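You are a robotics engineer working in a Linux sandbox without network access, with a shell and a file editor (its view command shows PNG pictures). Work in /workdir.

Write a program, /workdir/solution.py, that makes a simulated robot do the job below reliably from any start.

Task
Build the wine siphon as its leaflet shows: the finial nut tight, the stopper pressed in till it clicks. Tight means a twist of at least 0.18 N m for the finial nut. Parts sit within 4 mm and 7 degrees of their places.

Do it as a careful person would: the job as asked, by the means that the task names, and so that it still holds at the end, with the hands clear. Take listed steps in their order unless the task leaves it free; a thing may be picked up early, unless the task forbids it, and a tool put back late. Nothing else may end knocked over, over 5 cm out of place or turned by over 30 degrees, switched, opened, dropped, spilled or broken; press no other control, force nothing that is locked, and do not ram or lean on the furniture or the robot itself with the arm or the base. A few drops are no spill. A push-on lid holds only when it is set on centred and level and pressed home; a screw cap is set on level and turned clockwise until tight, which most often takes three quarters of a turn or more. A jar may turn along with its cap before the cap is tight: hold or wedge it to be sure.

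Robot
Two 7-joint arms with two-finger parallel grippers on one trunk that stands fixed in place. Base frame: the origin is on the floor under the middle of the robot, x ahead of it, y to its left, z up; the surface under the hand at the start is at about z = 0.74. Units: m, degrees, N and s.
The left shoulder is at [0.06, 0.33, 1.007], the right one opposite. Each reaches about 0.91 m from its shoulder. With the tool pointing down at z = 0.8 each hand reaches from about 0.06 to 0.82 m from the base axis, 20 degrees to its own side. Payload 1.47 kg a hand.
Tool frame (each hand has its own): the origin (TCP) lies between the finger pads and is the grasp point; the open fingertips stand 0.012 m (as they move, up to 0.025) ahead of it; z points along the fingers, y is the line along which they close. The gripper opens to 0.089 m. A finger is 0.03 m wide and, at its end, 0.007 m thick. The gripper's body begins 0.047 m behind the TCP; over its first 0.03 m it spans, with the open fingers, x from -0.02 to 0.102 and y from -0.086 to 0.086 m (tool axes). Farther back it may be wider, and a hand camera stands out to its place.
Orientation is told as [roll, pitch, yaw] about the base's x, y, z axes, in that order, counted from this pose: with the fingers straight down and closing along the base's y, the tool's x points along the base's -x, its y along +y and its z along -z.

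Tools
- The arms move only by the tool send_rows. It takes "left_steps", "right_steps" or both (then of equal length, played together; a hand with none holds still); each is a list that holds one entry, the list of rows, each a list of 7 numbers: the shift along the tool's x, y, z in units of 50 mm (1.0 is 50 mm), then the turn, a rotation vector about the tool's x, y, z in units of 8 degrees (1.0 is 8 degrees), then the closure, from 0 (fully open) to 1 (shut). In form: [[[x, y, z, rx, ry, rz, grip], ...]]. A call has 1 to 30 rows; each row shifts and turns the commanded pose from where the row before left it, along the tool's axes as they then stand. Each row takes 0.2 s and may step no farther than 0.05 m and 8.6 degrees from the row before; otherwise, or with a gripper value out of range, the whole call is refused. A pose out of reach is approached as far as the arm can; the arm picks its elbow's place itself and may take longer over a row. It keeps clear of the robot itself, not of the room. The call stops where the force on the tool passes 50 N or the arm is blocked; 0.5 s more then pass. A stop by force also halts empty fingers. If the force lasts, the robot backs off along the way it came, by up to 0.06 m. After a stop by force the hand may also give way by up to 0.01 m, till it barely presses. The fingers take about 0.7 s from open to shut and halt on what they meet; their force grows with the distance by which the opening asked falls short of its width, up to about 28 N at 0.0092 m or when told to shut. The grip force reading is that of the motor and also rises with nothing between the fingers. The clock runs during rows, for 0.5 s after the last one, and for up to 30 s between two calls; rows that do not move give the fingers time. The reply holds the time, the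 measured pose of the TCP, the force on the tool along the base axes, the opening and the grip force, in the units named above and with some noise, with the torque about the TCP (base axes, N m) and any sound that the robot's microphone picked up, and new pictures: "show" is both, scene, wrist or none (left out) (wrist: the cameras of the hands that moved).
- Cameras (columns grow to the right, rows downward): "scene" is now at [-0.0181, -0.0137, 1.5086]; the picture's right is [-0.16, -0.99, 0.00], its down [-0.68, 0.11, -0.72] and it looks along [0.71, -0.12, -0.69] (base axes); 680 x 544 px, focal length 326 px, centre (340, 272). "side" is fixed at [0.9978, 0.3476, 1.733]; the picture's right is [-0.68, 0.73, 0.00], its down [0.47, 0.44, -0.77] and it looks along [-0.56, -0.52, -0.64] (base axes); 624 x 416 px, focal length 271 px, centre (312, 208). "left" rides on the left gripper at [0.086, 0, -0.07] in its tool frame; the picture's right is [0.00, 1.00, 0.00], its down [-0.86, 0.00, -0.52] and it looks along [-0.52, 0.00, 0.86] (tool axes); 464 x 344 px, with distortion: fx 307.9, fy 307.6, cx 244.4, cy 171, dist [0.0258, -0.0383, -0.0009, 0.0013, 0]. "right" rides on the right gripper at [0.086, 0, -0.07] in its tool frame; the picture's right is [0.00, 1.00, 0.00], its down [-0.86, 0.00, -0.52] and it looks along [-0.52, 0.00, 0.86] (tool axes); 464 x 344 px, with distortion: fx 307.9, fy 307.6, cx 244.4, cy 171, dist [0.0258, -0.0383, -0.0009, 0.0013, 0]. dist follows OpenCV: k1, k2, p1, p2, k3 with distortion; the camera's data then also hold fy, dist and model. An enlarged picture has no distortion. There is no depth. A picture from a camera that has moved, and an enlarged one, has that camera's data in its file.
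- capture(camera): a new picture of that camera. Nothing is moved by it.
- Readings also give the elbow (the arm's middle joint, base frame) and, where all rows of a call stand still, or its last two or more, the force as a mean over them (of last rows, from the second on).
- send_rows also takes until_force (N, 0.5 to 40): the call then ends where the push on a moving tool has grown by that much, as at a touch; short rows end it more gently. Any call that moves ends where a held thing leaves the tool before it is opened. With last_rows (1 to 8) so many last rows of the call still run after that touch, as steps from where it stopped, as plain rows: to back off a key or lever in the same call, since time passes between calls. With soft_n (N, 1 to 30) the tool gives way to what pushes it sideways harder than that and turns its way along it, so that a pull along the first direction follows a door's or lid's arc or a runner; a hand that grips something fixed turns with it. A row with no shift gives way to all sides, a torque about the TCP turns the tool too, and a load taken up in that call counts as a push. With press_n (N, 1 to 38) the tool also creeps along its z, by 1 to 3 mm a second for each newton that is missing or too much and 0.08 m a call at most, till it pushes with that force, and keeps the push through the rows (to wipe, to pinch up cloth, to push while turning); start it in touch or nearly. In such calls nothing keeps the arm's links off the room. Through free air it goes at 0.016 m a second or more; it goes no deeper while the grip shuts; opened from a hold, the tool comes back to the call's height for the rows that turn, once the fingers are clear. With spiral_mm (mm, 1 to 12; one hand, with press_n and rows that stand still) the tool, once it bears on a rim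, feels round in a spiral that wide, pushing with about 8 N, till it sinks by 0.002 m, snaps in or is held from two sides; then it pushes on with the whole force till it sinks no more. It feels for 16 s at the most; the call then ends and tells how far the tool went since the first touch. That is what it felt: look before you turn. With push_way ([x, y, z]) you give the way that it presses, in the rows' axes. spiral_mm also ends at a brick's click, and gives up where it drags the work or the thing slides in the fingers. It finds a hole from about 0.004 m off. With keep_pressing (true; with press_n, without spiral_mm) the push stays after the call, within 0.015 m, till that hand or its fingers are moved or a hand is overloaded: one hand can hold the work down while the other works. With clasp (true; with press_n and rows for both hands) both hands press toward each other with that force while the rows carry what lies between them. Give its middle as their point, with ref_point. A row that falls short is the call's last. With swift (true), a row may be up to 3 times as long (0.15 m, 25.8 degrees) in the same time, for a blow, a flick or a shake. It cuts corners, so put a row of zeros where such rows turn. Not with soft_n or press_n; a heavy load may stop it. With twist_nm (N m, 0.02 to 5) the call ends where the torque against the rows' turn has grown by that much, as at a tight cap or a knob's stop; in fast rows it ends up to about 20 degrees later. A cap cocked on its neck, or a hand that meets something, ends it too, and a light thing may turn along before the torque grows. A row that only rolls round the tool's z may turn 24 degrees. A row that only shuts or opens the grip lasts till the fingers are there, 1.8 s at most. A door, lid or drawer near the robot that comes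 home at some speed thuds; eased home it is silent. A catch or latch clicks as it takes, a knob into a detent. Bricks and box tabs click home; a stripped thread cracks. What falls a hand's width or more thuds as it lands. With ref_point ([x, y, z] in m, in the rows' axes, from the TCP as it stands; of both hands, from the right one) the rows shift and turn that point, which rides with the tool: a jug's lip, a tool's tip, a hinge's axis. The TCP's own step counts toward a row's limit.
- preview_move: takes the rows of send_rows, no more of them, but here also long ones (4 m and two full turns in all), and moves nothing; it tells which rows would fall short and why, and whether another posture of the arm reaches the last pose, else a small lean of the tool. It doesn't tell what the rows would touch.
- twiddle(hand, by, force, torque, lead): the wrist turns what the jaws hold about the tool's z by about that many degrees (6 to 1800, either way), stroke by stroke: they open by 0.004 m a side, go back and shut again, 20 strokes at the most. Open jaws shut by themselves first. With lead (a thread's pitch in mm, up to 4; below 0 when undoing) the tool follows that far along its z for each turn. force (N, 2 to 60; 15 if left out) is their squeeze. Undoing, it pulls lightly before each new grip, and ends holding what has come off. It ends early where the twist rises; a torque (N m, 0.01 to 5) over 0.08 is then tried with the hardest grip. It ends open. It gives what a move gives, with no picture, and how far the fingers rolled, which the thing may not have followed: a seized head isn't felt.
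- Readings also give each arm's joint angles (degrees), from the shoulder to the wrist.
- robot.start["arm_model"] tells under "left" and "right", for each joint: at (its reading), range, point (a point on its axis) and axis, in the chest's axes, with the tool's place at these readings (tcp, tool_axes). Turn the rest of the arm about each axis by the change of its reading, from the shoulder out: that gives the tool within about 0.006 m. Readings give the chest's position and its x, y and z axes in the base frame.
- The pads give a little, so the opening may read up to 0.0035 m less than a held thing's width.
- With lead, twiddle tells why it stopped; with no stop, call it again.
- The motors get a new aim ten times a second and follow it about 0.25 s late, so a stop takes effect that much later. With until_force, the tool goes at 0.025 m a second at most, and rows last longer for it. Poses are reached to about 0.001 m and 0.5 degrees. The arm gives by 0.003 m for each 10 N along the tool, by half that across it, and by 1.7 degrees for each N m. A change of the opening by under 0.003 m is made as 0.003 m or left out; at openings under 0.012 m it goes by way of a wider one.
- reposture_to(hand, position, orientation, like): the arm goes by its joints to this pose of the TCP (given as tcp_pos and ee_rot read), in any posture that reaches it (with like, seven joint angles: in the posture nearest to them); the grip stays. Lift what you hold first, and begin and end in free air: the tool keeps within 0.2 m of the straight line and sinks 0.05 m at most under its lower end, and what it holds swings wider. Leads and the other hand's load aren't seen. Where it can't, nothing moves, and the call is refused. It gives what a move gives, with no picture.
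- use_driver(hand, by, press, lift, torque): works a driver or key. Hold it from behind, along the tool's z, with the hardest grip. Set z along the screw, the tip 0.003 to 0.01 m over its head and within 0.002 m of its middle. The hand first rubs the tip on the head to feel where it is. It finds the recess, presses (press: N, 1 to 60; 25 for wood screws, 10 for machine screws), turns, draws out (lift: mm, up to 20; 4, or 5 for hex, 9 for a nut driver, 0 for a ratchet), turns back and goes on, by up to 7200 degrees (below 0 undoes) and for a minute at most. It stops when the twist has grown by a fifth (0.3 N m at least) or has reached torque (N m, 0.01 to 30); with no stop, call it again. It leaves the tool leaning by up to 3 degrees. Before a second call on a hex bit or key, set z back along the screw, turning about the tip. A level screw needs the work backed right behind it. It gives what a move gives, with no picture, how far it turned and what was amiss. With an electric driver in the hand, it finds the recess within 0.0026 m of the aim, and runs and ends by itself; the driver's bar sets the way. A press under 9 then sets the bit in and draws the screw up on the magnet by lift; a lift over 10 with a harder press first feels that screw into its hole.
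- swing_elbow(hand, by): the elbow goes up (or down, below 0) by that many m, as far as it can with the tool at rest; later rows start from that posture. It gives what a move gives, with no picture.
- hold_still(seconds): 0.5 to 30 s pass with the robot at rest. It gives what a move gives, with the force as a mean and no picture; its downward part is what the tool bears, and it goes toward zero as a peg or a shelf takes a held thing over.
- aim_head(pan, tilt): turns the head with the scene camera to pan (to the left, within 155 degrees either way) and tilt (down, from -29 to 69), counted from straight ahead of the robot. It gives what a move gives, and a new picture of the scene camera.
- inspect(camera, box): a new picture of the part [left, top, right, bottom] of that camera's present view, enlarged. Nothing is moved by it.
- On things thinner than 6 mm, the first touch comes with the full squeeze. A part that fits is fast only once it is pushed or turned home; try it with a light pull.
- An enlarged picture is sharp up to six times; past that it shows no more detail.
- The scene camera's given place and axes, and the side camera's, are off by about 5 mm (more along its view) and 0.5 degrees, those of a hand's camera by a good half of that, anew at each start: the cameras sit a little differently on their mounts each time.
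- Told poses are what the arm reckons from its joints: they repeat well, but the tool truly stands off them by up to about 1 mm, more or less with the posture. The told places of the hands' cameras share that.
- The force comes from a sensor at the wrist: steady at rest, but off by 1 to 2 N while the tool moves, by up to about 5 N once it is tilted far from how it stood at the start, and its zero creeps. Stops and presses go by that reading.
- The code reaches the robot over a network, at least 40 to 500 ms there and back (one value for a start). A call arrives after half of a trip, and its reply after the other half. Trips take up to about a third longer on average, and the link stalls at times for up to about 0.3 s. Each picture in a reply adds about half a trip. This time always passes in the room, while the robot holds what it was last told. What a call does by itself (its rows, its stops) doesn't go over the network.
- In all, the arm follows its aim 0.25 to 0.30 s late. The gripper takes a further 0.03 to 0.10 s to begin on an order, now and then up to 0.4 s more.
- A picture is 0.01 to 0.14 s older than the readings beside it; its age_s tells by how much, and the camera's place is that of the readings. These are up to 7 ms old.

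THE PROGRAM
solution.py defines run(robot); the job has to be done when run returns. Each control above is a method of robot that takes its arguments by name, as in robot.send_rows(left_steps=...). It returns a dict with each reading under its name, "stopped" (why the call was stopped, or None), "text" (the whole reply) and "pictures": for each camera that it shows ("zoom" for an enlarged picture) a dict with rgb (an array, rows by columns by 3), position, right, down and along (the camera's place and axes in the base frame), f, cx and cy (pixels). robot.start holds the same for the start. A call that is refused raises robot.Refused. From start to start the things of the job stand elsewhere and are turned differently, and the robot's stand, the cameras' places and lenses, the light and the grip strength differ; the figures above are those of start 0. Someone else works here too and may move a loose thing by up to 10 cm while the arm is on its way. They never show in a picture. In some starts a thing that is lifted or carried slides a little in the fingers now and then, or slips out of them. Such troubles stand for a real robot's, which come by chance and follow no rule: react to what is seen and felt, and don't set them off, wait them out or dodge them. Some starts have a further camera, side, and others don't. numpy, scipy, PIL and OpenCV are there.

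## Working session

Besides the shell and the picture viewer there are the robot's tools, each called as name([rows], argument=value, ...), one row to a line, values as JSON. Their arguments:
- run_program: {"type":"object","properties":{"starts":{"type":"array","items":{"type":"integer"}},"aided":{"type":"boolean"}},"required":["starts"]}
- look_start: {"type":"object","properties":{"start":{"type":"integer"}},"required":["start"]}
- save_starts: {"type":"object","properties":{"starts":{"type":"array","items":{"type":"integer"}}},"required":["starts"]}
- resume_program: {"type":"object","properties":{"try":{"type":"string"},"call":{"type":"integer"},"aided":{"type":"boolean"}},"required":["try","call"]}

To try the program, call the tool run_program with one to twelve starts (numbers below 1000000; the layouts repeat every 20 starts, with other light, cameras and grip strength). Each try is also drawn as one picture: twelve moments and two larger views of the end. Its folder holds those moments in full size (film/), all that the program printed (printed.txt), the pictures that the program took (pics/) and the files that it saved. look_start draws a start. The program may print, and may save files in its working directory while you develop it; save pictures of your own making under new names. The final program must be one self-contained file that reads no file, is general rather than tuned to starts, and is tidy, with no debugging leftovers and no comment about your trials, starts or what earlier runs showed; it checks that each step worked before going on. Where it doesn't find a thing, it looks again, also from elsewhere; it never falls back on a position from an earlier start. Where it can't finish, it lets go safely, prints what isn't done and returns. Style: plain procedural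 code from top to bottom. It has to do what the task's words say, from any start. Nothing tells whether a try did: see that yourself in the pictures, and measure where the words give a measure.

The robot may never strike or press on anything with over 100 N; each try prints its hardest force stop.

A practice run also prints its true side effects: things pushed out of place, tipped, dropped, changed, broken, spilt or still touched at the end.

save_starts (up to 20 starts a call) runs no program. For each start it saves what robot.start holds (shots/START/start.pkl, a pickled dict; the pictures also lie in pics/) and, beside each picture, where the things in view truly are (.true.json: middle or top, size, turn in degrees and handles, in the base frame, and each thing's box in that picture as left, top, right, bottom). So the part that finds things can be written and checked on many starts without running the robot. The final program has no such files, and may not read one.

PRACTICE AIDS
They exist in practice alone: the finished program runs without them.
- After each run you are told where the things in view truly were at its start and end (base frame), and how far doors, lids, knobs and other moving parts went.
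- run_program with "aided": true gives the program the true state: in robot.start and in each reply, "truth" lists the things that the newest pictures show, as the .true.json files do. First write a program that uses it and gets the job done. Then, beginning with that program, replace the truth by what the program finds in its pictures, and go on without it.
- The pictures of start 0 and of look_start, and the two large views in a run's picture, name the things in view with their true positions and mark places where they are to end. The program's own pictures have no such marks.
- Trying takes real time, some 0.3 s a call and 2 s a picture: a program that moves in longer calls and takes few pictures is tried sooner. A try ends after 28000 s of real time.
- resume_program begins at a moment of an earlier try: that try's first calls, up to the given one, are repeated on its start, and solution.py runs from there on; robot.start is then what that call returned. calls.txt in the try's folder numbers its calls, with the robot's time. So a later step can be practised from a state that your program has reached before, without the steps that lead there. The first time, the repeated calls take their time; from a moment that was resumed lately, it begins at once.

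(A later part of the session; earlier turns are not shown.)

run_program(starts=[8100,8101,8102,8103,8104,8105,8106,8107,8108,8109,8110,8111])

```text
start 8100: the program ran to its end; ended at 1114 s after 405 calls; force stops 0; side effects: none; picture: runs/047_start8100/film.png
truly, at the start (base frame, m): copper drip dish middle [0.495, -0.07, 0.747], turned -24.0 degrees; stoneware tasting cup middle [0.498, 0.073, 0.764], turned 38.0 degrees; square iron post middle [0.633, 0.108, 0.813], turned -96.0 degrees; ring arm middle [0.644, -0.285, 0.746], turned 11.0 degrees; iron vine leaf middle [0.508, -0.331, 0.746], turned 18.0 degrees; cork ring middle [0.671, -0.467, 0.749], turned -94.0 degrees; siphon flask middle [0.65, 0.282, 0.823], turned 84.0 degrees; ice tube middle [0.642, 0.202, 0.786], turned 84.0 degrees; finial nut middle [0.503, -0.183, 0.753], turned -90.0 degrees; siphon foot middle [0.63, -0.09, 0.768], turned -90.0 degrees
truly, at the end (base frame, m): copper drip dish middle [0.63, -0.052, 0.765], turned -21.0 degrees; stoneware tasting cup middle [0.631, -0.046, 0.786], turned 36.0 degrees; square iron post middle [0.63, -0.139, 0.824], turned -90.0 degrees; ring arm middle [0.631, -0.083, 0.863], turned -90.0 degrees; iron vine leaf middle [0.63, -0.164, 0.876], turned -91.0 degrees; cork ring middle [0.63, -0.05, 0.87], turned -93.0 degrees; siphon flask middle [0.631, -0.05, 0.906], turned 37.0 degrees; ice tube middle [0.63, -0.05, 0.954], turned 45.0 degrees; finial nut middle [0.631, -0.138, 0.899], turned -104.0 degrees; tube stopper middle [0.63, -0.049, 0.998], turned 0.0 degrees
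Trying again, as the right hand was stopped: stopped in row 12 (right hand): the held thing left the tool; the commanded pose is now the measured one.
Trying again, as the arm is not where it should be.
Trying again, as the right hand was stopped: stopped in row 19 (right hand): the held thing left the tool; the commanded pose is now the measured one.
Trying again, as the left hand was stopped: stopped in row 8 (left hand): the held thing left the tool; the commanded pose is now the measured one.
The siphon is built.

start 8101: the program ran to its end; ended at 867 s after 349 calls; force stops 0; side effects: none; picture: runs/047_start8101/film.png
truly, at the start (base frame, m): copper drip dish middle [0.387, 0.002, 0.747], turned 103.0 degrees; stoneware tasting cup middle [0.384, 0.266, 0.764], turned -7.0 degrees; square iron post middle [0.555, 0.157, 0.813], turned -88.0 degrees; ring arm middle [0.578, -0.22, 0.746], turned -100.0 degrees; iron vine leaf middle [0.422, -0.166, 0.746], turned -92.0 degrees; cork ring middle [0.436, -0.497, 0.749], turned 156.0 degrees; siphon flask middle [0.55, 0.332, 0.823], turned 92.0 degrees; ice tube middle [0.552, 0.252, 0.786], turned 92.0 degrees; finial nut middle [0.629, -0.352, 0.753], turned 172.0 degrees; tube stopper middle [0.554, 0.205, 0.757], turned 92.0 degrees; parts holder middle [0.553, 0.249, 0.768], turned -88.0 degrees; siphon leaflet middle [0.781, -0.24, 0.873], turned -88.0 degrees; siphon foot middle [0.53, 0.01, 0.768], turned -90.0 degrees; basket pin middle [0.585, -0.52, 0.769], turned 90.0 degrees; tap leaflet middle [0.711, 0.23, 0.873], turned 90.0 degrees; pin block middle [0.585, -0.545, 0.751], turned 90.0 degrees
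truly, at the end (base frame, m): copper drip dish middle [0.53, 0.05, 0.763], turned 103.0 degrees; stoneware tasting cup middle [0.53, 0.049, 0.784], turned -7.0 degrees; square iron post middle [0.53, -0.039, 0.824], turned -90.0 degrees; ring arm middle [0.53, 0.017, 0.863], turned -90.0 degrees; iron vine leaf middle [0.53, -0.064, 0.876], turned -91.0 degrees; cork ring middle [0.532, 0.051, 0.87], turned 153.0 degrees; siphon flask middle [0.531, 0.05, 0.906], turned 72.0 degrees; ice tube middle [0.53, 0.05, 0.954], turned 68.0 degrees; finial nut middle [0.53, -0.038, 0.899], turned -149.0 degrees; tube stopper middle [0.53, 0.051, 0.998], turned 46.0 degrees; basket pin middle [0.585, -0.52, 0.769], turned 90.0 degrees; parts holder middle [0.553, 0.249, 0.768], turned -88.0 degrees; basket pin middle [0.585, -0.57, 0.769], turned 90.0 degrees; pin block middle [0.585, -0.545, 0.751], turned 90.0 degrees
Trying again, as the arm is not where it should be.
Trying again, as the left hand was stopped: stopped in row 5 (left hand): the held thing left the tool; the commanded pose is now the measured one.
The siphon is built.

start 8102: the program ran to its end; ended at 969 s after 345 calls; force stops 0; side effects: none; picture: runs/047_start8102/film.png
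truly, at the start (base frame, m): copper drip dish middle [0.354, 0.126, 0.747], turned 99.0 degrees; stoneware tasting cup middle [0.424, 0.245, 0.764], turned 48.0 degrees; square iron post middle [0.51, 0.129, 0.813], turned -95.0 degrees; ring arm middle [0.403, -0.231, 0.746], turned 96.0 degrees; iron vine leaf middle [0.389, -0.059, 0.746], turned 163.0 degrees; cork ring middle [0.454, -0.498, 0.749], turned 151.0 degrees; siphon flask middle [0.524, 0.303, 0.823], turned 85.0 degrees; ice tube middle [0.517, 0.223, 0.786], turned 85.0 degrees; finial nut middle [0.508, -0.378, 0.753], turned -90.0 degrees; tube stopper middle [0.514, 0.176, 0.757], turned 85.0 degrees; siphon leaflet middle [0.707, -0.348, 0.873], turned -88.0 degrees; parts holder middle [0.517, 0.221, 0.768], turned -95.0 degrees; siphon foot middle [0.53, -0.09, 0.768], turned -90.0 degrees; tap leaflet middle [0.711, 0.13, 0.873], turned 90.0 degrees; basket pin middle [0.585, -0.62, 0.769], turned 90.0 degrees; tap bonnet middle [0.93, -0.18, 0.772], turned 90.0 degrees
truly, at the end (base frame, m): copper drip dish middle [0.53, -0.05, 0.763], turned 99.0 degrees; stoneware tasting cup middle [0.53, -0.052, 0.784], turned 52.0 degrees; square iron post middle [0.53, -0.139, 0.824], turned -90.0 degrees; ring arm middle [0.53, -0.084, 0.863], turned -90.0 degrees; iron vine leaf middle [0.529, -0.164, 0.876], turned -90.0 degrees; cork ring middle [0.53, -0.05, 0.87], turned -165.0 degrees; siphon flask middle [0.53, -0.05, 0.906], turned 76.0 degrees; ice tube middle [0.529, -0.051, 0.954], turned 45.0 degrees; finial nut middle [0.53, -0.138, 0.899], turned 143.0 degrees; tube stopper middle [0.529, -0.05, 0.998], turned 45.0 degrees; parts holder middle [0.517, 0.221, 0.768], turned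 -95.0 degrees; basket pin middle [0.585, -0.62, 0.769], turned 90.0 degrees; siphon leaflet middle [0.707, -0.348, 0.873], turned -88.0 degrees
Trying again, as the nut is not where it should be.
Trying again, as the left hand was stopped: stopped in row 7 (left hand): the held thing left the tool; the commanded pose is now the measured one.
The siphon is built.

start 8103: the program ran to its end; ended at 766 s after 315 calls; force stops 0; side effects: none; picture: runs/047_start8103/film.png
truly, at the start (base frame, m): copper drip dish middle [0.381, 0.071, 0.747], turned 30.0 degrees; stoneware tasting cup middle [0.402, -0.162, 0.764], turned 94.0 degrees; square iron post middle [0.519, 0.073, 0.813], turned -84.0 degrees; ring arm middle [0.548, -0.387, 0.746], turned -73.0 degrees; iron vine leaf middle [0.543, -0.555, 0.746], turned 26.0 degrees; cork ring middle [0.407, -0.534, 0.749], turned -161.0 degrees; siphon flask middle [0.501, 0.247, 0.823], turned 96.0 degrees; ice tube middle [0.509, 0.167, 0.786], turned 96.0 degrees; finial nut middle [0.421, -0.268, 0.753], turned -107.0 degrees; tube stopper middle [0.514, 0.12, 0.757], turned 96.0 degrees; parts holder middle [0.509, 0.165, 0.768], turned -84.0 degrees; tap leaflet middle [0.711, 0.08, 0.873], turned 90.0 degrees; siphon foot middle [0.53, -0.14, 0.768], turned -90.0 degrees; siphon leaflet middle [0.74, -0.391, 0.873], turned -90.0 degrees
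truly, at the end (base frame, m): copper drip dish middle [0.531, -0.1, 0.763], turned 29.0 degrees; stoneware tasting cup middle [0.53, -0.099, 0.784], turned 94.0 degrees; square iron post middle [0.53, -0.189, 0.824], turned -90.0 degrees; ring arm middle [0.53, -0.133, 0.863], turned -91.0 degrees; iron vine leaf middle [0.53, -0.214, 0.876], turned -91.0 degrees; cork ring middle [0.53, -0.1, 0.87], turned -162.0 degrees; siphon flask middle [0.531, -0.1, 0.906], turned 60.0 degrees; ice tube middle [0.53, -0.101, 0.954], turned 90.0 degrees; finial nut middle [0.53, -0.188, 0.899], turned -109.0 degrees; tube stopper middle [0.53, -0.1, 0.998], turned 105.0 degrees; parts holder middle [0.509, 0.165, 0.768], turned -84.0 degrees
The siphon is built.

start 8104: the program ran to its end; ended at 873 s after 343 calls; force stops 0; side effects: none; picture: runs/047_start8104/film.png
truly, at the start (base frame, m): copper drip dish middle [0.415, 0.24, 0.747], turned -102.0 degrees; stoneware tasting cup middle [0.458, 0.054, 0.764], turned -5.0 degrees; square iron post middle [0.54, 0.121, 0.813], turned -90.0 degrees; ring arm middle [0.59, -0.491, 0.746], turned -57.0 degrees; iron vine leaf middle [0.365, -0.385, 0.746], turned 93.0 degrees; cork ring middle [0.496, -0.28, 0.749], turned -49.0 degrees; siphon flask middle [0.541, 0.296, 0.823], turned 90.0 degrees; ice tube middle [0.54, 0.216, 0.786], turned 90.0 degrees; finial nut middle [0.488, -0.411, 0.753], turned -80.0 degrees; tube stopper middle [0.54, 0.169, 0.757], turned 90.0 degrees; siphon foot middle [0.53, -0.09, 0.768], turned -90.0 degrees; parts holder middle [0.54, 0.213, 0.768], turned -90.0 degrees; tap leaflet middle [0.711, 0.13, 0.873], turned 90.0 degrees; siphon leaflet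 middle [0.796, -0.33, 0.873], turned -90.0 degrees
truly, at the end (base frame, m): copper drip dish middle [0.53, -0.051, 0.763], turned -117.0 degrees; stoneware tasting cup middle [0.53, -0.05, 0.784], turned -4.0 degrees; square iron post middle [0.53, -0.139, 0.824], turned -90.0 degrees; ring arm middle [0.531, -0.083, 0.863], turned -90.0 degrees; iron vine leaf middle [0.53, -0.164, 0.876], turned -91.0 degrees; cork ring middle [0.531, -0.05, 0.87], turned -48.0 degrees; siphon flask middle [0.53, -0.051, 0.906], turned 75.0 degrees; ice tube middle [0.53, -0.051, 0.954], turned 60.0 degrees; finial nut middle [0.53, -0.138, 0.899], turned -103.0 degrees; tube stopper middle [0.53, -0.051, 0.998], turned 75.0 degrees; parts holder middle [0.54, 0.213, 0.768], turned -90.0 degrees; basket pin middle [0.585, -0.62, 0.769], turned 90.0 degrees
The siphon is built.

start 8105: the program ran to its end; ended at 897 s after 318 calls; force stops 0; side effects: none; picture: runs/047_start8105/film.png
truly, at the start (base frame, m): copper drip dish middle [0.537, 0.154, 0.747], turned -25.0 degrees; stoneware tasting cup middle [0.534, 0.268, 0.764], turned 179.0 degrees; square iron post middle [0.698, 0.052, 0.813], turned -89.0 degrees; ring arm middle [0.615, -0.289, 0.746], turned -84.0 degrees; iron vine leaf middle [0.571, 0.061, 0.746], turned 166.0 degrees; cork ring middle [0.582, -0.523, 0.749], turned 50.0 degrees; siphon flask middle [0.695, 0.227, 0.823], turned 91.0 degrees; ice tube middle [0.696, 0.147, 0.786], turned 91.0 degrees; finial nut middle [0.548, -0.398, 0.753], turned -71.0 degrees; tube stopper middle [0.697, 0.1, 0.757], turned 91.0 degrees; parts holder middle [0.696, 0.144, 0.768], turned -89.0 degrees; siphon foot middle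 [0.68, -0.09, 0.768], turned -90.0 degrees; tap leaflet middle [0.861, 0.13, 0.873], turned 90.0 degrees
truly, at the end (base frame, m): copper drip dish middle [0.681, -0.05, 0.763], turned -41.0 degrees; stoneware tasting cup middle [0.682, -0.05, 0.784], turned -137.0 degrees; square iron post middle [0.68, -0.139, 0.824], turned -90.0 degrees; ring arm middle [0.68, -0.083, 0.863], turned -90.0 degrees; iron vine leaf middle [0.68, -0.164, 0.876], turned -90.0 degrees; cork ring middle [0.681, -0.049, 0.87], turned 5.0 degrees; siphon flask middle [0.681, -0.049, 0.906], turned 46.0 degrees; ice tube middle [0.681, -0.049, 0.954], turned 121.0 degrees; finial nut middle [0.68, -0.138, 0.899], turned -86.0 degrees; tube stopper middle [0.681, -0.049, 0.998], turned 120.0 degrees
Trying again, as the left hand falls short of [ 0.673 -0.051  0.877 15.063 22.   ].
The siphon is built.

start 8106: the program ran to its end; ended at 793 s after 320 calls; force stops 0; side effects: none; picture: runs/047_start8106/film.png
truly, at the start (base frame, m): copper drip dish middle [0.564, -0.093, 0.747], turned 139.0 degrees; stoneware tasting cup middle [0.546, 0.088, 0.764], turned -152.0 degrees; square iron post middle [0.665, 0.106, 0.813], turned -98.0 degrees; ring arm middle [0.71, -0.474, 0.746], turned -24.0 degrees; iron vine leaf middle [0.587, -0.281, 0.746], turned 91.0 degrees; cork ring middle [0.741, -0.278, 0.749], turned -59.0 degrees; siphon flask middle [0.688, 0.279, 0.823], turned 82.0 degrees; ice tube middle [0.678, 0.2, 0.786], turned 82.0 degrees; finial nut middle [0.645, -0.379, 0.753], turned 23.0 degrees; tube stopper middle [0.672, 0.154, 0.757], turned 82.0 degrees
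truly, at the end (base frame, m): copper drip dish middle [0.68, -0.05, 0.763], turned 139.0 degrees; stoneware tasting cup middle [0.679, -0.05, 0.784], turned -151.0 degrees; square iron post middle [0.68, -0.139, 0.824], turned -90.0 degrees; ring arm middle [0.68, -0.083, 0.863], turned -90.0 degrees; iron vine leaf middle [0.68, -0.164, 0.876], turned -90.0 degrees; cork ring middle [0.681, -0.05, 0.87], turned -64.0 degrees; siphon flask middle [0.68, -0.051, 0.906], turned 31.0 degrees; ice tube middle [0.68, -0.052, 0.954], turned 120.0 degrees; finial nut middle [0.68, -0.138, 0.899], turned 32.0 degrees; tube stopper middle [0.68, -0.051, 0.998], turned 135.0 degrees
Trying again, as the post has slipped.
The siphon is built.

start 8107: the program ran to its end; ended at 762 s after 287 calls; force stops 0; side effects: none; picture: runs/047_start8107/film.png
truly, at the start (base frame, m): copper drip dish middle [0.364, 0.183, 0.747], turned 178.0 degrees; stoneware tasting cup middle [0.372, 0.431, 0.764], turned -46.0 degrees; square iron post middle [0.488, 0.257, 0.813], turned -85.0 degrees; ring arm middle [0.478, -0.161, 0.746], turned -114.0 degrees; iron vine leaf middle [0.369, -0.336, 0.746], turned 34.0 degrees; cork ring middle [0.336, -0.033, 0.749], turned -18.0 degrees; siphon flask middle [0.472, 0.431, 0.823], turned 95.0 degrees; ice tube middle [0.479, 0.351, 0.786], turned 95.0 degrees; tube stopper middle [0.483, 0.305, 0.757], turned 95.0 degrees; siphon leaflet middle [0.681, -0.188, 0.873], turned -89.0 degrees; siphon foot middle [0.48, 0.06, 0.768], turned -90.0 degrees; parts holder middle [0.479, 0.349, 0.768], turned -85.0 degrees; tap leaflet middle [0.661, 0.28, 0.873], turned 90.0 degrees
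truly, at the end (base frame, m): copper drip dish middle [0.479, 0.099, 0.763], turned 178.0 degrees; stoneware tasting cup middle [0.479, 0.099, 0.784], turned -46.0 degrees; square iron post middle [0.48, 0.011, 0.824], turned -90.0 degrees; ring arm middle [0.481, 0.067, 0.863], turned -91.0 degrees; iron vine leaf middle [0.48, -0.014, 0.876], turned -91.0 degrees; cork ring middle [0.48, 0.1, 0.87], turned -33.0 degrees; siphon flask middle [0.479, 0.1, 0.906], turned 90.0 degrees; ice tube middle [0.478, 0.1, 0.954], turned 91.0 degrees; finial nut middle [0.48, 0.012, 0.899], turned 104.0 degrees; tube stopper middle [0.478, 0.101, 0.998], turned 46.0 degrees; parts holder middle [0.479, 0.349, 0.768], turned -85.0 degrees; basket pin middle [0.535, -0.47, 0.769], turned 90.0 degrees; basket pin middle [0.535, -0.52, 0.769], turned 90.0 degrees; pin block middle [0.535, -0.495, 0.751], turned 90.0 degrees; spindle wing nut middle [0.535, -0.62, 0.752], turned 90.0 degrees; tap leaflet middle [0.661, 0.28, 0.873], turned 90.0 degrees
The siphon is built.

start 8108: the program ran to its end; ended at 777 s after 305 calls; force stops 0; side effects: none; picture: runs/047_start8108/film.png
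truly, at the start (base frame, m): copper drip dish middle [0.475, 0.184, 0.747], turned 78.0 degrees; stoneware tasting cup middle [0.461, 0.001, 0.764], turned -71.0 degrees; square iron post middle [0.596, 0.074, 0.813], turned -93.0 degrees; ring arm middle [0.549, -0.323, 0.746], turned -70.0 degrees; iron vine leaf middle [0.452, -0.559, 0.746], turned 106.0 degrees; cork ring middle [0.428, -0.43, 0.749], turned -114.0 degrees; siphon flask middle [0.605, 0.249, 0.823], turned 87.0 degrees; ice tube middle [0.601, 0.169, 0.786], turned 87.0 degrees; finial nut middle [0.427, -0.293, 0.753], turned -79.0 degrees; tube stopper middle [0.599, 0.122, 0.757], turned 87.0 degrees; parts holder middle [0.601, 0.166, 0.768], turned -93.0 degrees; siphon foot middle [0.58, -0.09, 0.768], turned -90.0 degrees; tap leaflet middle [0.761, 0.13, 0.873], turned 90.0 degrees
truly, at the end (base frame, m): copper drip dish middle [0.58, -0.05, 0.763], turned 78.0 degrees; stoneware tasting cup middle [0.58, -0.049, 0.784], turned -72.0 degrees; square iron post middle [0.58, -0.139, 0.824], turned -90.0 degrees; ring arm middle [0.58, -0.083, 0.863], turned -90.0 degrees; iron vine leaf middle [0.579, -0.164, 0.876], turned -91.0 degrees; cork ring middle [0.579, -0.049, 0.87], turned -98.0 degrees; siphon flask middle [0.579, -0.05, 0.906], turned 45.0 degrees; ice tube middle [0.579, -0.05, 0.954], turned 45.0 degrees; finial nut middle [0.58, -0.138, 0.899], turned -106.0 degrees; tube stopper middle [0.579, -0.05, 0.998], turned 91.0 degrees
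The siphon is built.

start 8109: the program ran to its end; ended at 768 s after 308 calls; force stops 0; side effects: none; picture: runs/047_start8109/film.png
truly, at the start (base frame, m): copper drip dish middle [0.521, 0.071, 0.747], turned 114.0 degrees; stoneware tasting cup middle [0.495, -0.028, 0.764], turned -160.0 degrees; square iron post middle [0.618, 0.18, 0.813], turned -68.0 degrees; ring arm middle [0.614, -0.316, 0.746], turned -82.0 degrees; iron vine leaf middle [0.493, -0.118, 0.746], turned 39.0 degrees; cork ring middle [0.496, -0.416, 0.749], turned -141.0 degrees; siphon flask middle [0.554, 0.343, 0.823], turned 112.0 degrees; ice tube middle [0.583, 0.269, 0.786], turned 112.0 degrees; finial nut middle [0.636, -0.196, 0.753], turned -15.0 degrees; tube stopper middle [0.6, 0.225, 0.757], turned 112.0 degrees; parts holder middle [0.584, 0.266, 0.768], turned -68.0 degrees; siphon foot middle [0.63, -0.04, 0.768], turned -90.0 degrees; tap leaflet middle [0.811, 0.18, 0.873], turned 90.0 degrees; siphon leaflet middle [0.82, -0.295, 0.873], turned -96.0 degrees
truly, at the end (base frame, m): copper drip dish middle [0.63, 0.0, 0.763], turned 114.0 degrees; stoneware tasting cup middle [0.629, 0.001, 0.784], turned -160.0 degrees; square iron post middle [0.63, -0.089, 0.824], turned -90.0 degrees; ring arm middle [0.63, -0.033, 0.863], turned -90.0 degrees; iron vine leaf middle [0.629, -0.114, 0.876], turned -91.0 degrees; cork ring middle [0.63, 0.0, 0.87], turned -110.0 degrees; siphon flask middle [0.631, 0.0, 0.906], turned 75.0 degrees; ice tube middle [0.631, -0.001, 0.954], turned 60.0 degrees; finial nut middle [0.63, -0.088, 0.899], turned -73.0 degrees; tube stopper middle [0.631, 0.0, 0.998], turned 135.0 degrees; parts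 holder middle [0.584, 0.266, 0.768], turned -68.0 degrees
The siphon is built.

start 8110: the program ran to its end; ended at 860 s after 319 calls; force stops 0; side effects: none; picture: runs/047_start8110/film.png
truly, at the start (base frame, m): copper drip dish middle [0.366, -0.031, 0.747], turned 85.0 degrees; stoneware tasting cup middle [0.379, 0.297, 0.764], turned 28.0 degrees; square iron post middle [0.464, 0.073, 0.813], turned -96.0 degrees; ring arm middle [0.437, -0.318, 0.746], turned 36.0 degrees; iron vine leaf middle [0.35, -0.158, 0.746], turned -102.0 degrees; cork ring middle [0.434, -0.472, 0.749], turned 77.0 degrees; siphon flask middle [0.483, 0.247, 0.823], turned 84.0 degrees; ice tube middle [0.474, 0.168, 0.786], turned 84.0 degrees; finial nut middle [0.512, -0.47, 0.753], turned -151.0 degrees; tube stopper middle [0.469, 0.121, 0.757], turned 84.0 degrees; siphon leaflet middle [0.679, -0.341, 0.873], turned -89.0 degrees; parts holder middle [0.474, 0.165, 0.768], turned -96.0 degrees; tap leaflet middle [0.661, 0.13, 0.873], turned 90.0 degrees; siphon foot middle [0.48, -0.09, 0.768], turned -90.0 degrees; pin block middle [0.535, -0.645, 0.751], turned 90.0 degrees; thrust plate middle [0.645, -0.645, 0.751], turned 90.0 degrees
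truly, at the end (base frame, m): copper drip dish middle [0.481, -0.051, 0.763], turned 85.0 degrees; stoneware tasting cup middle [0.48, -0.051, 0.784], turned 29.0 degrees; square iron post middle [0.48, -0.139, 0.824], turned -90.0 degrees; ring arm middle [0.48, -0.084, 0.863], turned -90.0 degrees; iron vine leaf middle [0.48, -0.164, 0.876], turned -90.0 degrees; siphon flask middle [0.479, -0.051, 0.906], turned 76.0 degrees; ice tube middle [0.48, -0.051, 0.954], turned 75.0 degrees; finial nut middle [0.479, -0.138, 0.899], turned -125.0 degrees; tube stopper middle [0.48, -0.05, 0.998], turned 75.0 degrees; basket pin middle [0.535, -0.62, 0.769], turned 90.0 degrees; parts holder middle [0.474, 0.165, 0.768], turned -96.0 degrees; siphon leaflet middle [0.679, -0.341, 0.873], turned -89.0 degrees; basket pin middle [0.535, -0.67, 0.769], turned 90.0 degrees; pin block middle [0.535, -0.645, 0.751], turned 90.0 degrees
The siphon is built.

start 8111: the program ran to its end; ended at 790 s after 307 calls; force stops 0; side effects: none; picture: runs/047_start8111/film.png
truly, at the start (base frame, m): copper drip dish middle [0.437, 0.116, 0.747], turned -175.0 degrees; stoneware tasting cup middle [0.372, 0.204, 0.764], turned -111.0 degrees; square iron post middle [0.546, 0.07, 0.813], turned -88.0 degrees; ring arm middle [0.436, -0.296, 0.746], turned -97.0 degrees; iron vine leaf middle [0.373, -0.012, 0.746], turned 175.0 degrees; cork ring middle [0.481, -0.503, 0.749], turned -129.0 degrees; siphon flask middle [0.54, 0.245, 0.823], turned 92.0 degrees; ice tube middle [0.542, 0.165, 0.786], turned 92.0 degrees; finial nut middle [0.43, -0.157, 0.753], turned 67.0 degrees; tube stopper middle [0.544, 0.118, 0.757], turned 92.0 degrees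; parts holder middle [0.543, 0.163, 0.768], turned -88.0 degrees; tap leaflet middle [0.711, 0.13, 0.873], turned 90.0 degrees; siphon foot middle [0.53, -0.09, 0.768], turned -90.0 degrees; scrap dish middle [0.89, 0.28, 0.751], turned 90.0 degrees
truly, at the end (base frame, m): copper drip dish middle [0.53, -0.049, 0.763], turned -176.0 degrees; stoneware tasting cup middle [0.53, -0.05, 0.784], turned -111.0 degrees; square iron post middle [0.53, -0.139, 0.824], turned -90.0 degrees; ring arm middle [0.53, -0.083, 0.863], turned -90.0 degrees; iron vine leaf middle [0.53, -0.164, 0.876], turned -91.0 degrees; cork ring middle [0.531, -0.05, 0.87], turned -83.0 degrees; siphon flask middle [0.53, -0.051, 0.906], turned 90.0 degrees; ice tube middle [0.53, -0.05, 0.954], turned 59.0 degrees; finial nut middle [0.53, -0.138, 0.899], turned 105.0 degrees; tube stopper middle [0.53, -0.05, 0.998], turned 59.0 degrees; basket pin middle [0.585, -0.62, 0.769], turned 90.0 degrees; parts holder middle [0.542, 0.163, 0.768], turned -88.0 degrees
The siphon is built.
```

```bash
cd /workdir/runs/047_start8100; ls; cat printed.txt; ls pics | wc -l; ls film; awk '{print}' calls.txt | cut -c1-150 | grep -nE "inspect|left the tool|twiddle" | head -120
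```

```text
calls.txt
film
film.png
pics
printed.txt
solution.py
Trying again, as the right hand was stopped: stopped in row 12 (right hand): the held thing left the tool; the commanded pose is now the measured one.
Trying again, as the arm is not where it should be.
Trying again, as the right hand was stopped: stopped in row 19 (right hand): the held thing left the tool; the commanded pose is now the measured one.
Trying again, as the left hand was stopped: stopped in row 8 (left hand): the held thing left the tool; the commanded pose is now the measured one.
The siphon is built.
212
00_0s.png
01_28s.png
02_92s.png
03_125s.png
04_156s.png
05_224s.png
06_318s.png
07_456s.png
08_594s.png
09_743s.png
10_1056s.png
11_1114s.png
6:6 16.9 s inspect
8:8 20.1 s inspect
11:11 24.6 s inspect
13:13 27.7 s inspect
16:16 33.6 s inspect
18:18 36.7 s inspect
21:21 41.2 s inspect
23:23 44.4 s inspect
28:28 86.7 s inspect
30:30 90.0 s inspect
39:39 107.5 s inspect
45:45 118.2 s inspect
49:49 129.5 s inspect
51:51 131.7 s inspect
62:62 151.6 s inspect
65:65 156.3 s inspect
67:67 158.5 s inspect
73:73 170.3 s inspect
75:75 173.0 s inspect
84:84 187.6 s inspect
87:87 191.7 s inspect
89:89 193.9 s inspect
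96:96 212.1 s inspect
98:98 214.5 s inspect
104:104 228.8 s inspect
107:107 233.3 s inspect
109:109 235.9 s inspect
114:114 246.9 s inspect
116:116 250.1 s inspect
118:118 253.4 s inspect
120:120 287.7 s inspect
122:122 291.0 s inspect
124:124 294.2 s inspect
127:127 321.5 s inspect
129:129 323.9 s inspect
135:135 336.9 s inspect
137:137 339.7 s inspect
142:142 351.3 s inspect
146:146 360.6 s inspect
148:148 362.9 s inspect
159:159 383.9 s inspect
161:161 386.9 s inspect
163:163 392.4 s inspect
165:165 395.6 s inspect
167:167 398.9 s inspect
170:170 435.7 s inspect
172:172 438.9 s inspect
174:174 441.7 s inspect
176:176 444.9 s inspect
179:179 450.2 s inspect
181:181 453.4 s inspect
183:183 456.3 s inspect
185:185 459.5 s inspect
188:188 495.4 s inspect
190:190 498.6 s inspect
192:192 501.8 s inspect
194:194 519.2 s inspect
196:196 522.4 s inspect
198:198 525.6 s inspect
201:201 544.5 s inspect
203:203 547.6 s inspect
212:212 569.3 s inspect
214:214 572.5 s inspect
216:216 575.8 s inspect
218:218 594.3 s inspect
220:220 597.5 s inspect
222:222 600.7 s inspect
225:225 615.8 s inspect
227:227 618.0 s inspect
233:233 630.7 s inspect
235:235 633.0 s inspect
243:243 647.1 s inspect
246:246 650.5 s inspect
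248:248 652.8 s inspect
253:253 663.9 s inspect
255:255 666.4 s inspect
258:258 699.8 s twiddle
260:260 736.4 s twiddle
262:262 773.0 s twiddle
264:264 809.6 s twiddle
266:266 828.4 s twiddle
269:269 832.3 s inspect
272:272 837.6 s inspect
274:274 839.9 s inspect
281:281 856.3 s inspect
283:283 858.7 s inspect
290:290 870.5 s inspect
297:297 884.9 s inspect
299:299 887.4 s inspect
308:308 904.1 s inspect
310:310 907.3 s inspect
312:312 910.5 s inspect
315:315 942.5 s inspect
317:317 945.0 s inspect
326:326 964.6 s inspect
328:328 967.3 s inspect
340:340 991.5 s inspect
343:343 996.4 s inspect
345:345 999.2 s inspect
351:351 1013.2 s inspect
353:353 1015.5 s inspect
363:363 1038.0 s inspect
366:366 1043.2 s inspect
368:368 1045.5 s inspect
375:375 1060.9 s inspect
377:377 1063.0 s inspect
404:404 1108.9 s inspect
```

View /workdir/runs/047_start8100/film.png

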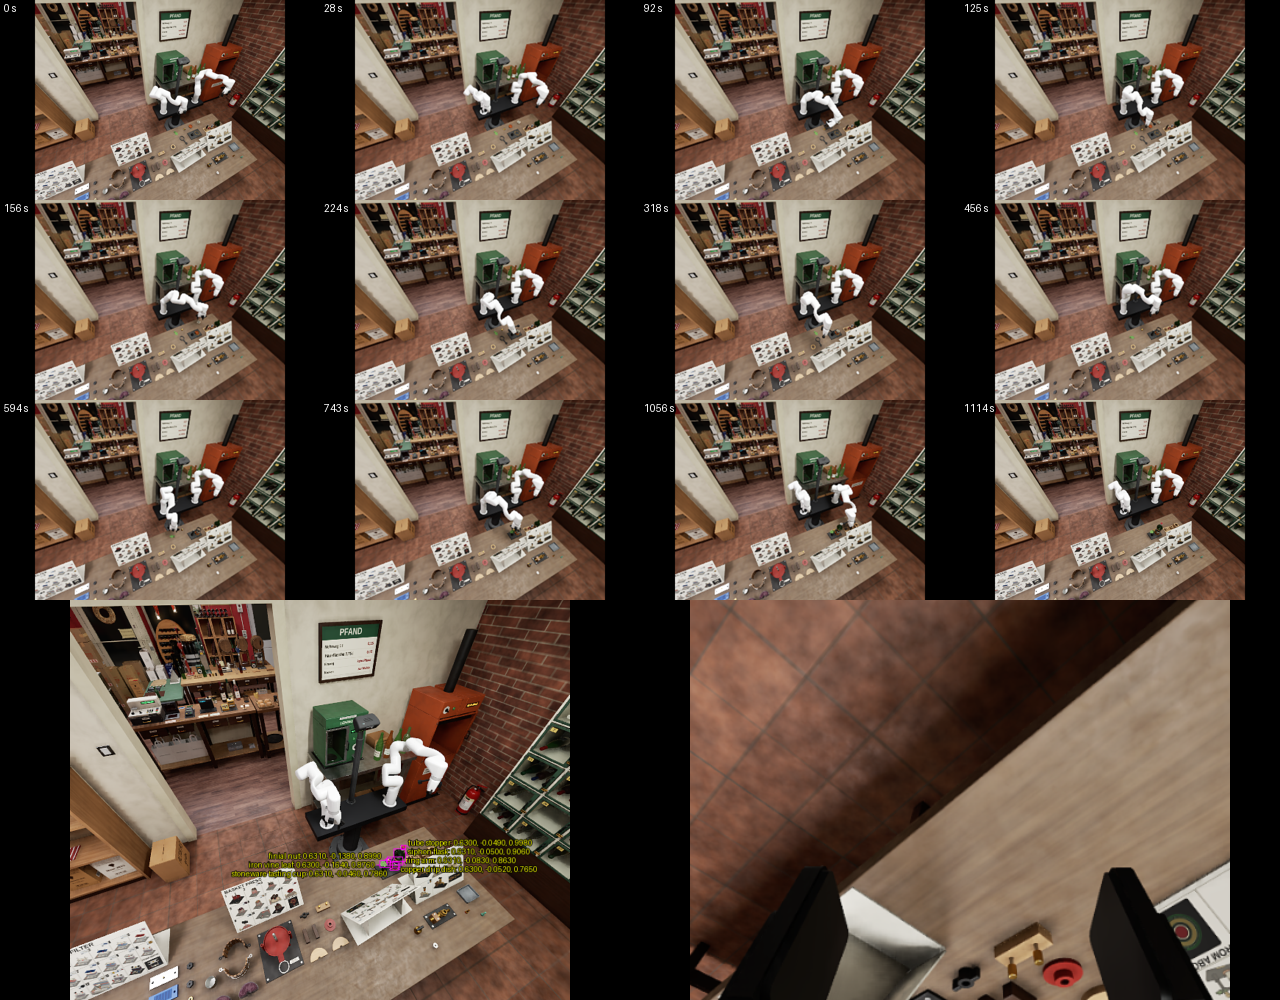

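```bash
cd /workdir/runs/047_start8100; ls pics | grep png | tr '\n' ' '; sed -n 100,212p calls.txt | cut -c1-160 | tr '\n' ';'; cat /workdir/dev/zs.py
```

```text
000_left.png 000_right.png 000_scene.png 000_side.png 008_zoom.png 010_zoom.png 014_zoom.png 017_zoom.png 021_zoom.png 023_zoom.png 027_zoom.png 030_zoom.png 037_zoom.png 039_zoom.png 051_zoom.png 058_zoom.png 063_zoom.png 066_zoom.png 079_zoom.png 083_zoom.png 085_zoom.png 092_zoom.png 094_zoom.png 105_zoom.png 108_zoom.png 110_zoom.png 119_zoom.png 121_zoom.png 128_zoom.png 131_zoom.png 133_zoom.png 139_zoom.png 142_zoom.png 144_zoom.png 147_zoom.png 149_zoom.png 151_zoom.png 155_zoom.png 157_zoom.png 164_zoom.png 166_zoom.png 171_zoom.png 176_zoom.png 178_zoom.png 190_zoom.png 192_zoom.png 194_zoom.png 196_zoom.png 199_zoom.png 203_zoom.png 205_zoom.png 207_zoom.png 209_zoom.png 212_zoom.png 214_zoom.png 217_zoom.png 219_zoom.png 223_zoom.png 225_zoom.png 227_zoom.png 229_zoom.png 232_zoom.png 234_zoom.png 237_zoom.png 239_zoom.png 249_zoom.png 251_zoom.png 253_zoom.png 256_zoom.png 258_zoom.png 260_zoom.png 263_zoom.png 265_zoom.png 272_zoom.png 274_zoom.png 282_zoom.png 285_zoom.png 287_zoom.png 293_zoom.png 295_zoom.png 312_zoom.png 315_zoom.png 317_zoom.png 325_zoom.png 327_zoom.png 334_zoom.png 341_zoom.png 343_zoom.png 353_zoom.png 355_zoom.png 357_zoom.png 360_zoom.png 362_zoom.png 372_zoom.png 374_zoom.png 386_zoom.png 389_zoom.png 391_zoom.png 398_zoom.png 400_zoom.png 410_zoom.png 413_zoom.png 415_zoom.png 423_zoom.png 425_zoom.png 452_zoom.png 100 218.2 s send_rows;101 224.2 s send_rows;102 225.3 s send_rows;103 228.8 s send_rows;104 228.8 s inspect;105 229.3 s preview_move;106 233.2 s send_rows;107 233.3 s inspect;108 235.8 s send_rows;109 235.9 s inspect;110 237.0 s send_rows;111 238.2 s send_rows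;112 241.1 s send_rows;113 246.8 s send_rows;114 246.9 s inspect;115 250.1 s send_rows;116 250.1 s inspect;117 253.3 s send_rows;118 253.4 s inspect;119 287.6 s send_rows;120 287.7 s inspect;121 290.9 s send_rows;122 291.0 s inspect;123 294.1 s send_rows;124 294.2 s inspect;125 318.5 s preview_move;126 321.4 s send_rows;127 321.5 s inspect;128 323.8 s send_rows;129 323.9 s inspect;130 325.9 s send_rows;131 328.5 s send_rows;132 329.7 s send_rows;133 331.8 s send_rows;134 336.8 s send_rows;135 336.9 s inspect;136 339.6 s send_rows;137 339.7 s inspect;138 342.2 s send_rows;139 347.6 s send_rows;140 348.8 s send_rows;141 351.2 s send_rows;142 351.3 s inspect;143 352.0 s preview_move;144 356.4 s send_rows;145 360.6 s send_rows;146 360.6 s inspect;147 362.8 s send_rows;148 362.9 s inspect;149 364.9 s send_rows;150 366.4 s send_rows;151 369.0 s send_rows;152 370.4 s send_rows;153 372.6 s send_rows;154 376.8 s send_rows;155 377.8 s send_rows;156 380.6 s send_rows;157 382.2 s send_rows;158 383.9 s send_rows;159 383.9 s inspect;160 386.8 s send_rows;161 386.9 s inspect;162 392.3 s send_rows;163 392.4 s inspect;164 395.6 s send_rows;165 395.6 s inspect;166 398.8 s send_rows;167 398.9 s inspect;168 433.3 s send_rows;169 435.6 s send_rows;170 435.7 s inspect;171 438.8 s send_rows;172 438.9 s inspect;173 441.6 s send_rows;174 441.7 s inspect;175 444.9 s send_rows;176 444.9 s inspect;177 447.9 s send_rows;178 450.2 s send_rows;179 450.2 s inspect;180 453.4 s send_rows;181 453.4 s inspect;182 456.2 s send_rows;183 456.3 s inspect;184 459.4 s send_rows;185 459.5 s inspect;186 462.5 s send_rows;187 495.3 s send_rows;188 495.4 s inspect;189 498.5 s send_rows;190 498.6 s inspect;191 501.7 s send_rows;192 501.8 s inspect;193 519.1 s send_rows;194 519.2 s inspect;195 522.3 s send_rows;196 522.4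 s inspect;197 525.5 s send_rows;198 525.6 s inspect;199 542.0 s preview_move;200 544.4 s send_rows;201 544.5 s inspect;202 547.5 s send_rows;203 547.6 s inspect;204 549.4 s send_rows;205 552.2 s send_rows;206 553.6 s send_rows;207 558.1 s send_rows;208 561.1 s send_rows;209 562.5 s send_rows;210 565.0 s send_rows;211 569.2 s send_rows;212 569.3 s inspect;# montage of a final run's pictures: zs.py run first count [step]
import cv2,numpy as np,glob,sys
d=glob.glob('/workdir/runs/'+sys.argv[1]+'*')[0]
fs=sorted(glob.glob(d+'/pics/*_zoom.png'))
num=lambda f:int(f.split('/')[-1].split('_')[0])
fs.sort(key=num)
if ',' in sys.argv[2]: fs=[f for f in fs if str(num(f)) in sys.argv[2].split(',')]
else: fs=[f for f in fs if num(f)>=int(sys.argv[2])][:int(sys.argv[3])]
ims=[cv2.resize(cv2.imread(f),(400,297),interpolation=cv2.INTER_AREA) for f in fs]
for i,f in zip(ims,fs): cv2.putText(i,str(num(f)),(4,22),0,0.7,(0,255,255),2)
while len(ims)%3: ims.append(ims[0]*0)
cv2.imwrite(sys.argv[4] if len(sys.argv)>4 else '/tmp/a.png',np.vstack([np.hstack(ims[i:i+3]) for i in range(0,len(ims),3)]))
```

```bash
cd /workdir/dev; python3 zs.py 047_start8100 128,139,147,157,164,166,171,178,190,192,194,203,237,249,263
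```

```text
(no output)
```

View /tmp/a.png

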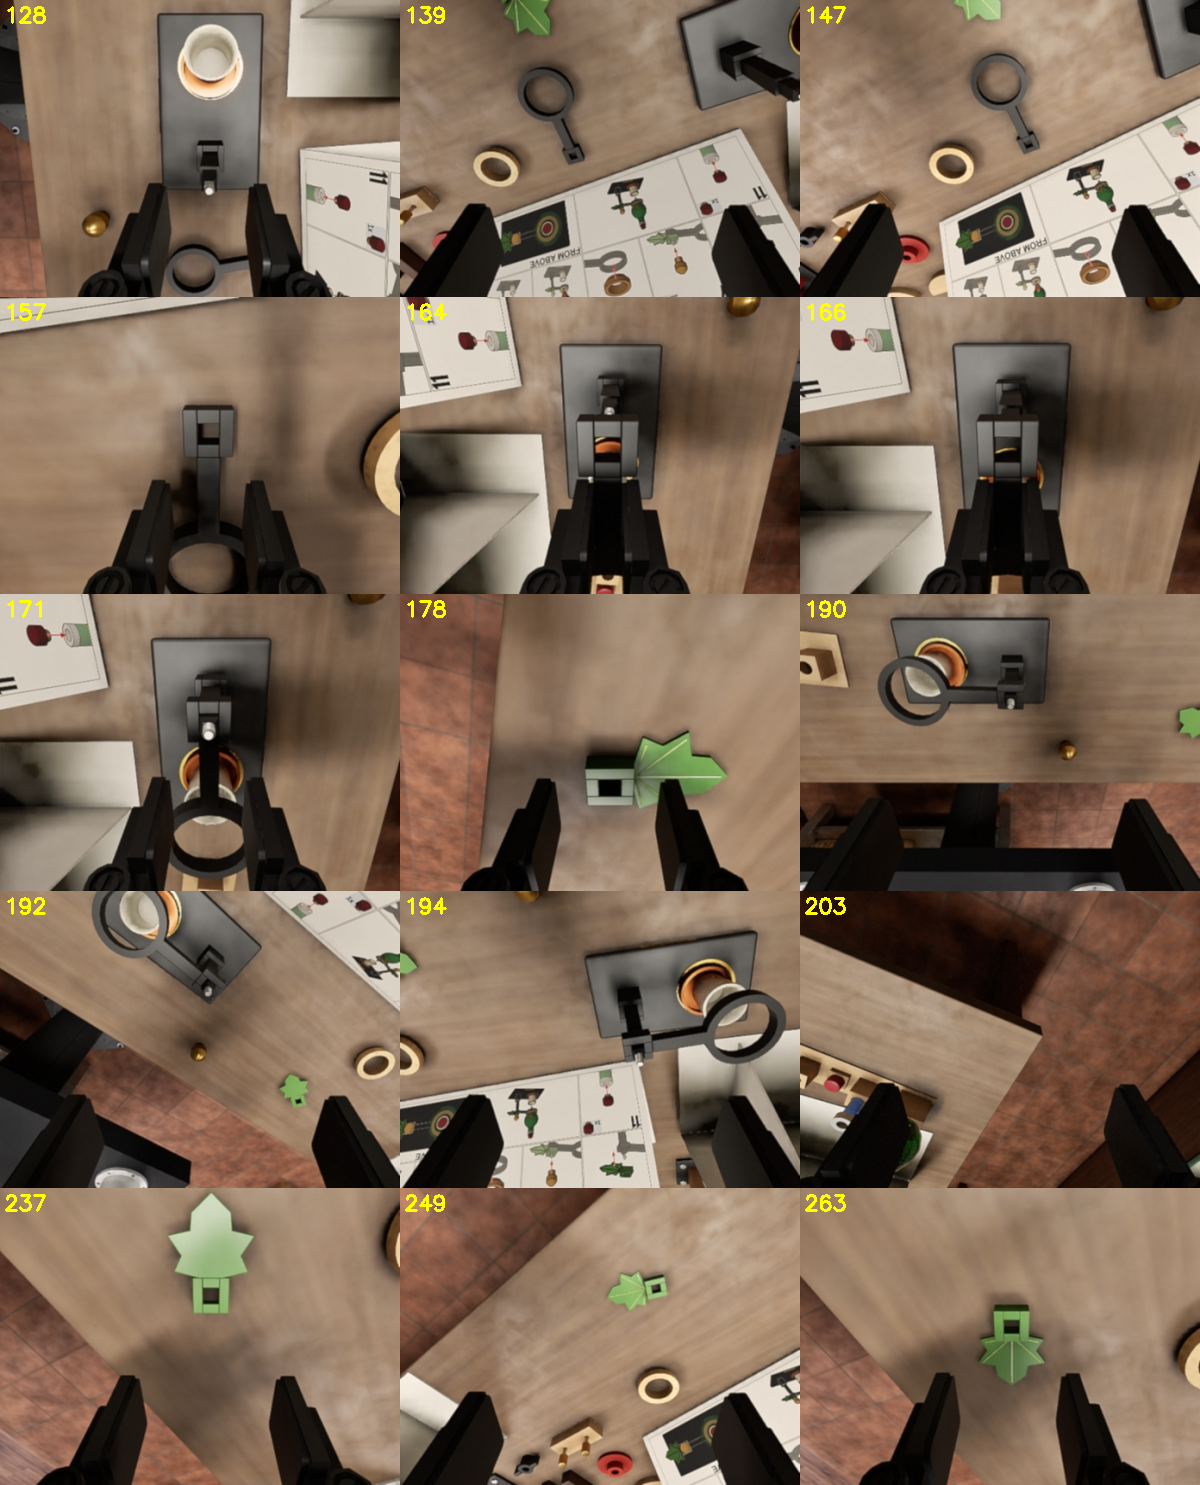

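```bash
cd /workdir/dev; python3 zs.py 047_start8100 37,39,51,58,63,66,79,83,85,92,94,105,110,119,121; sed -n 26,100p /workdir/runs/047_start8100/calls.txt | tr '\n' ';'
```

```text
26 82.1 s send_rows;27 86.7 s send_rows;28 86.7 s inspect;29 89.9 s send_rows;30 90.0 s inspect;31 91.8 s send_rows;32 93.4 s send_rows;33 95.0 s send_rows;34 96.6 s send_rows;35 100.0 s send_rows;36 101.4 s send_rows;37 103.4 s send_rows;38 107.4 s send_rows;39 107.5 s inspect;40 109.6 s send_rows;41 111.9 s send_rows;42 113.1 s send_rows;43 115.7 s send_rows;44 118.2 s send_rows;45 118.2 s inspect;46 120.0 s preview_move;47 124.8 s send_rows;48 129.4 s send_rows;49 129.5 s inspect;50 131.6 s send_rows;51 131.7 s inspect;52 133.6 s send_rows;53 135.2 s send_rows;54 137.8 s send_rows;55 139.2 s send_rows;56 141.3 s send_rows;57 144.4 s send_rows;58 145.4 s send_rows;59 148.2 s send_rows;60 149.8 s send_rows;61 151.5 s send_rows;62 151.6 s inspect;63 153.5 s preview_move;64 156.2 s send_rows;65 156.3 s inspect;66 158.4 s send_rows;67 158.5 s inspect;68 160.4 s send_rows;69 163.4 s send_rows;70 164.7 s send_rows;71 166.9 s send_rows;72 170.3 s send_rows;73 170.3 s inspect;74 173.0 s send_rows;75 173.0 s inspect;76 175.3 s send_rows;77 176.9 s send_rows;78 179.4 s send_rows;79 180.9 s send_rows;80 182.3 s send_rows;81 183.8 s send_rows;82 185.0 s send_rows;83 187.6 s send_rows;84 187.6 s inspect;85 188.2 s preview_move;86 191.6 s send_rows;87 191.7 s inspect;88 193.8 s send_rows;89 193.9 s inspect;90 195.9 s send_rows;91 197.5 s send_rows;92 202.7 s send_rows;93 204.3 s send_rows;94 207.8 s send_rows;95 212.0 s send_rows;96 212.1 s inspect;97 214.4 s send_rows;98 214.5 s inspect;99 216.6 s send_rows;100 218.2 s send_rows;
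```

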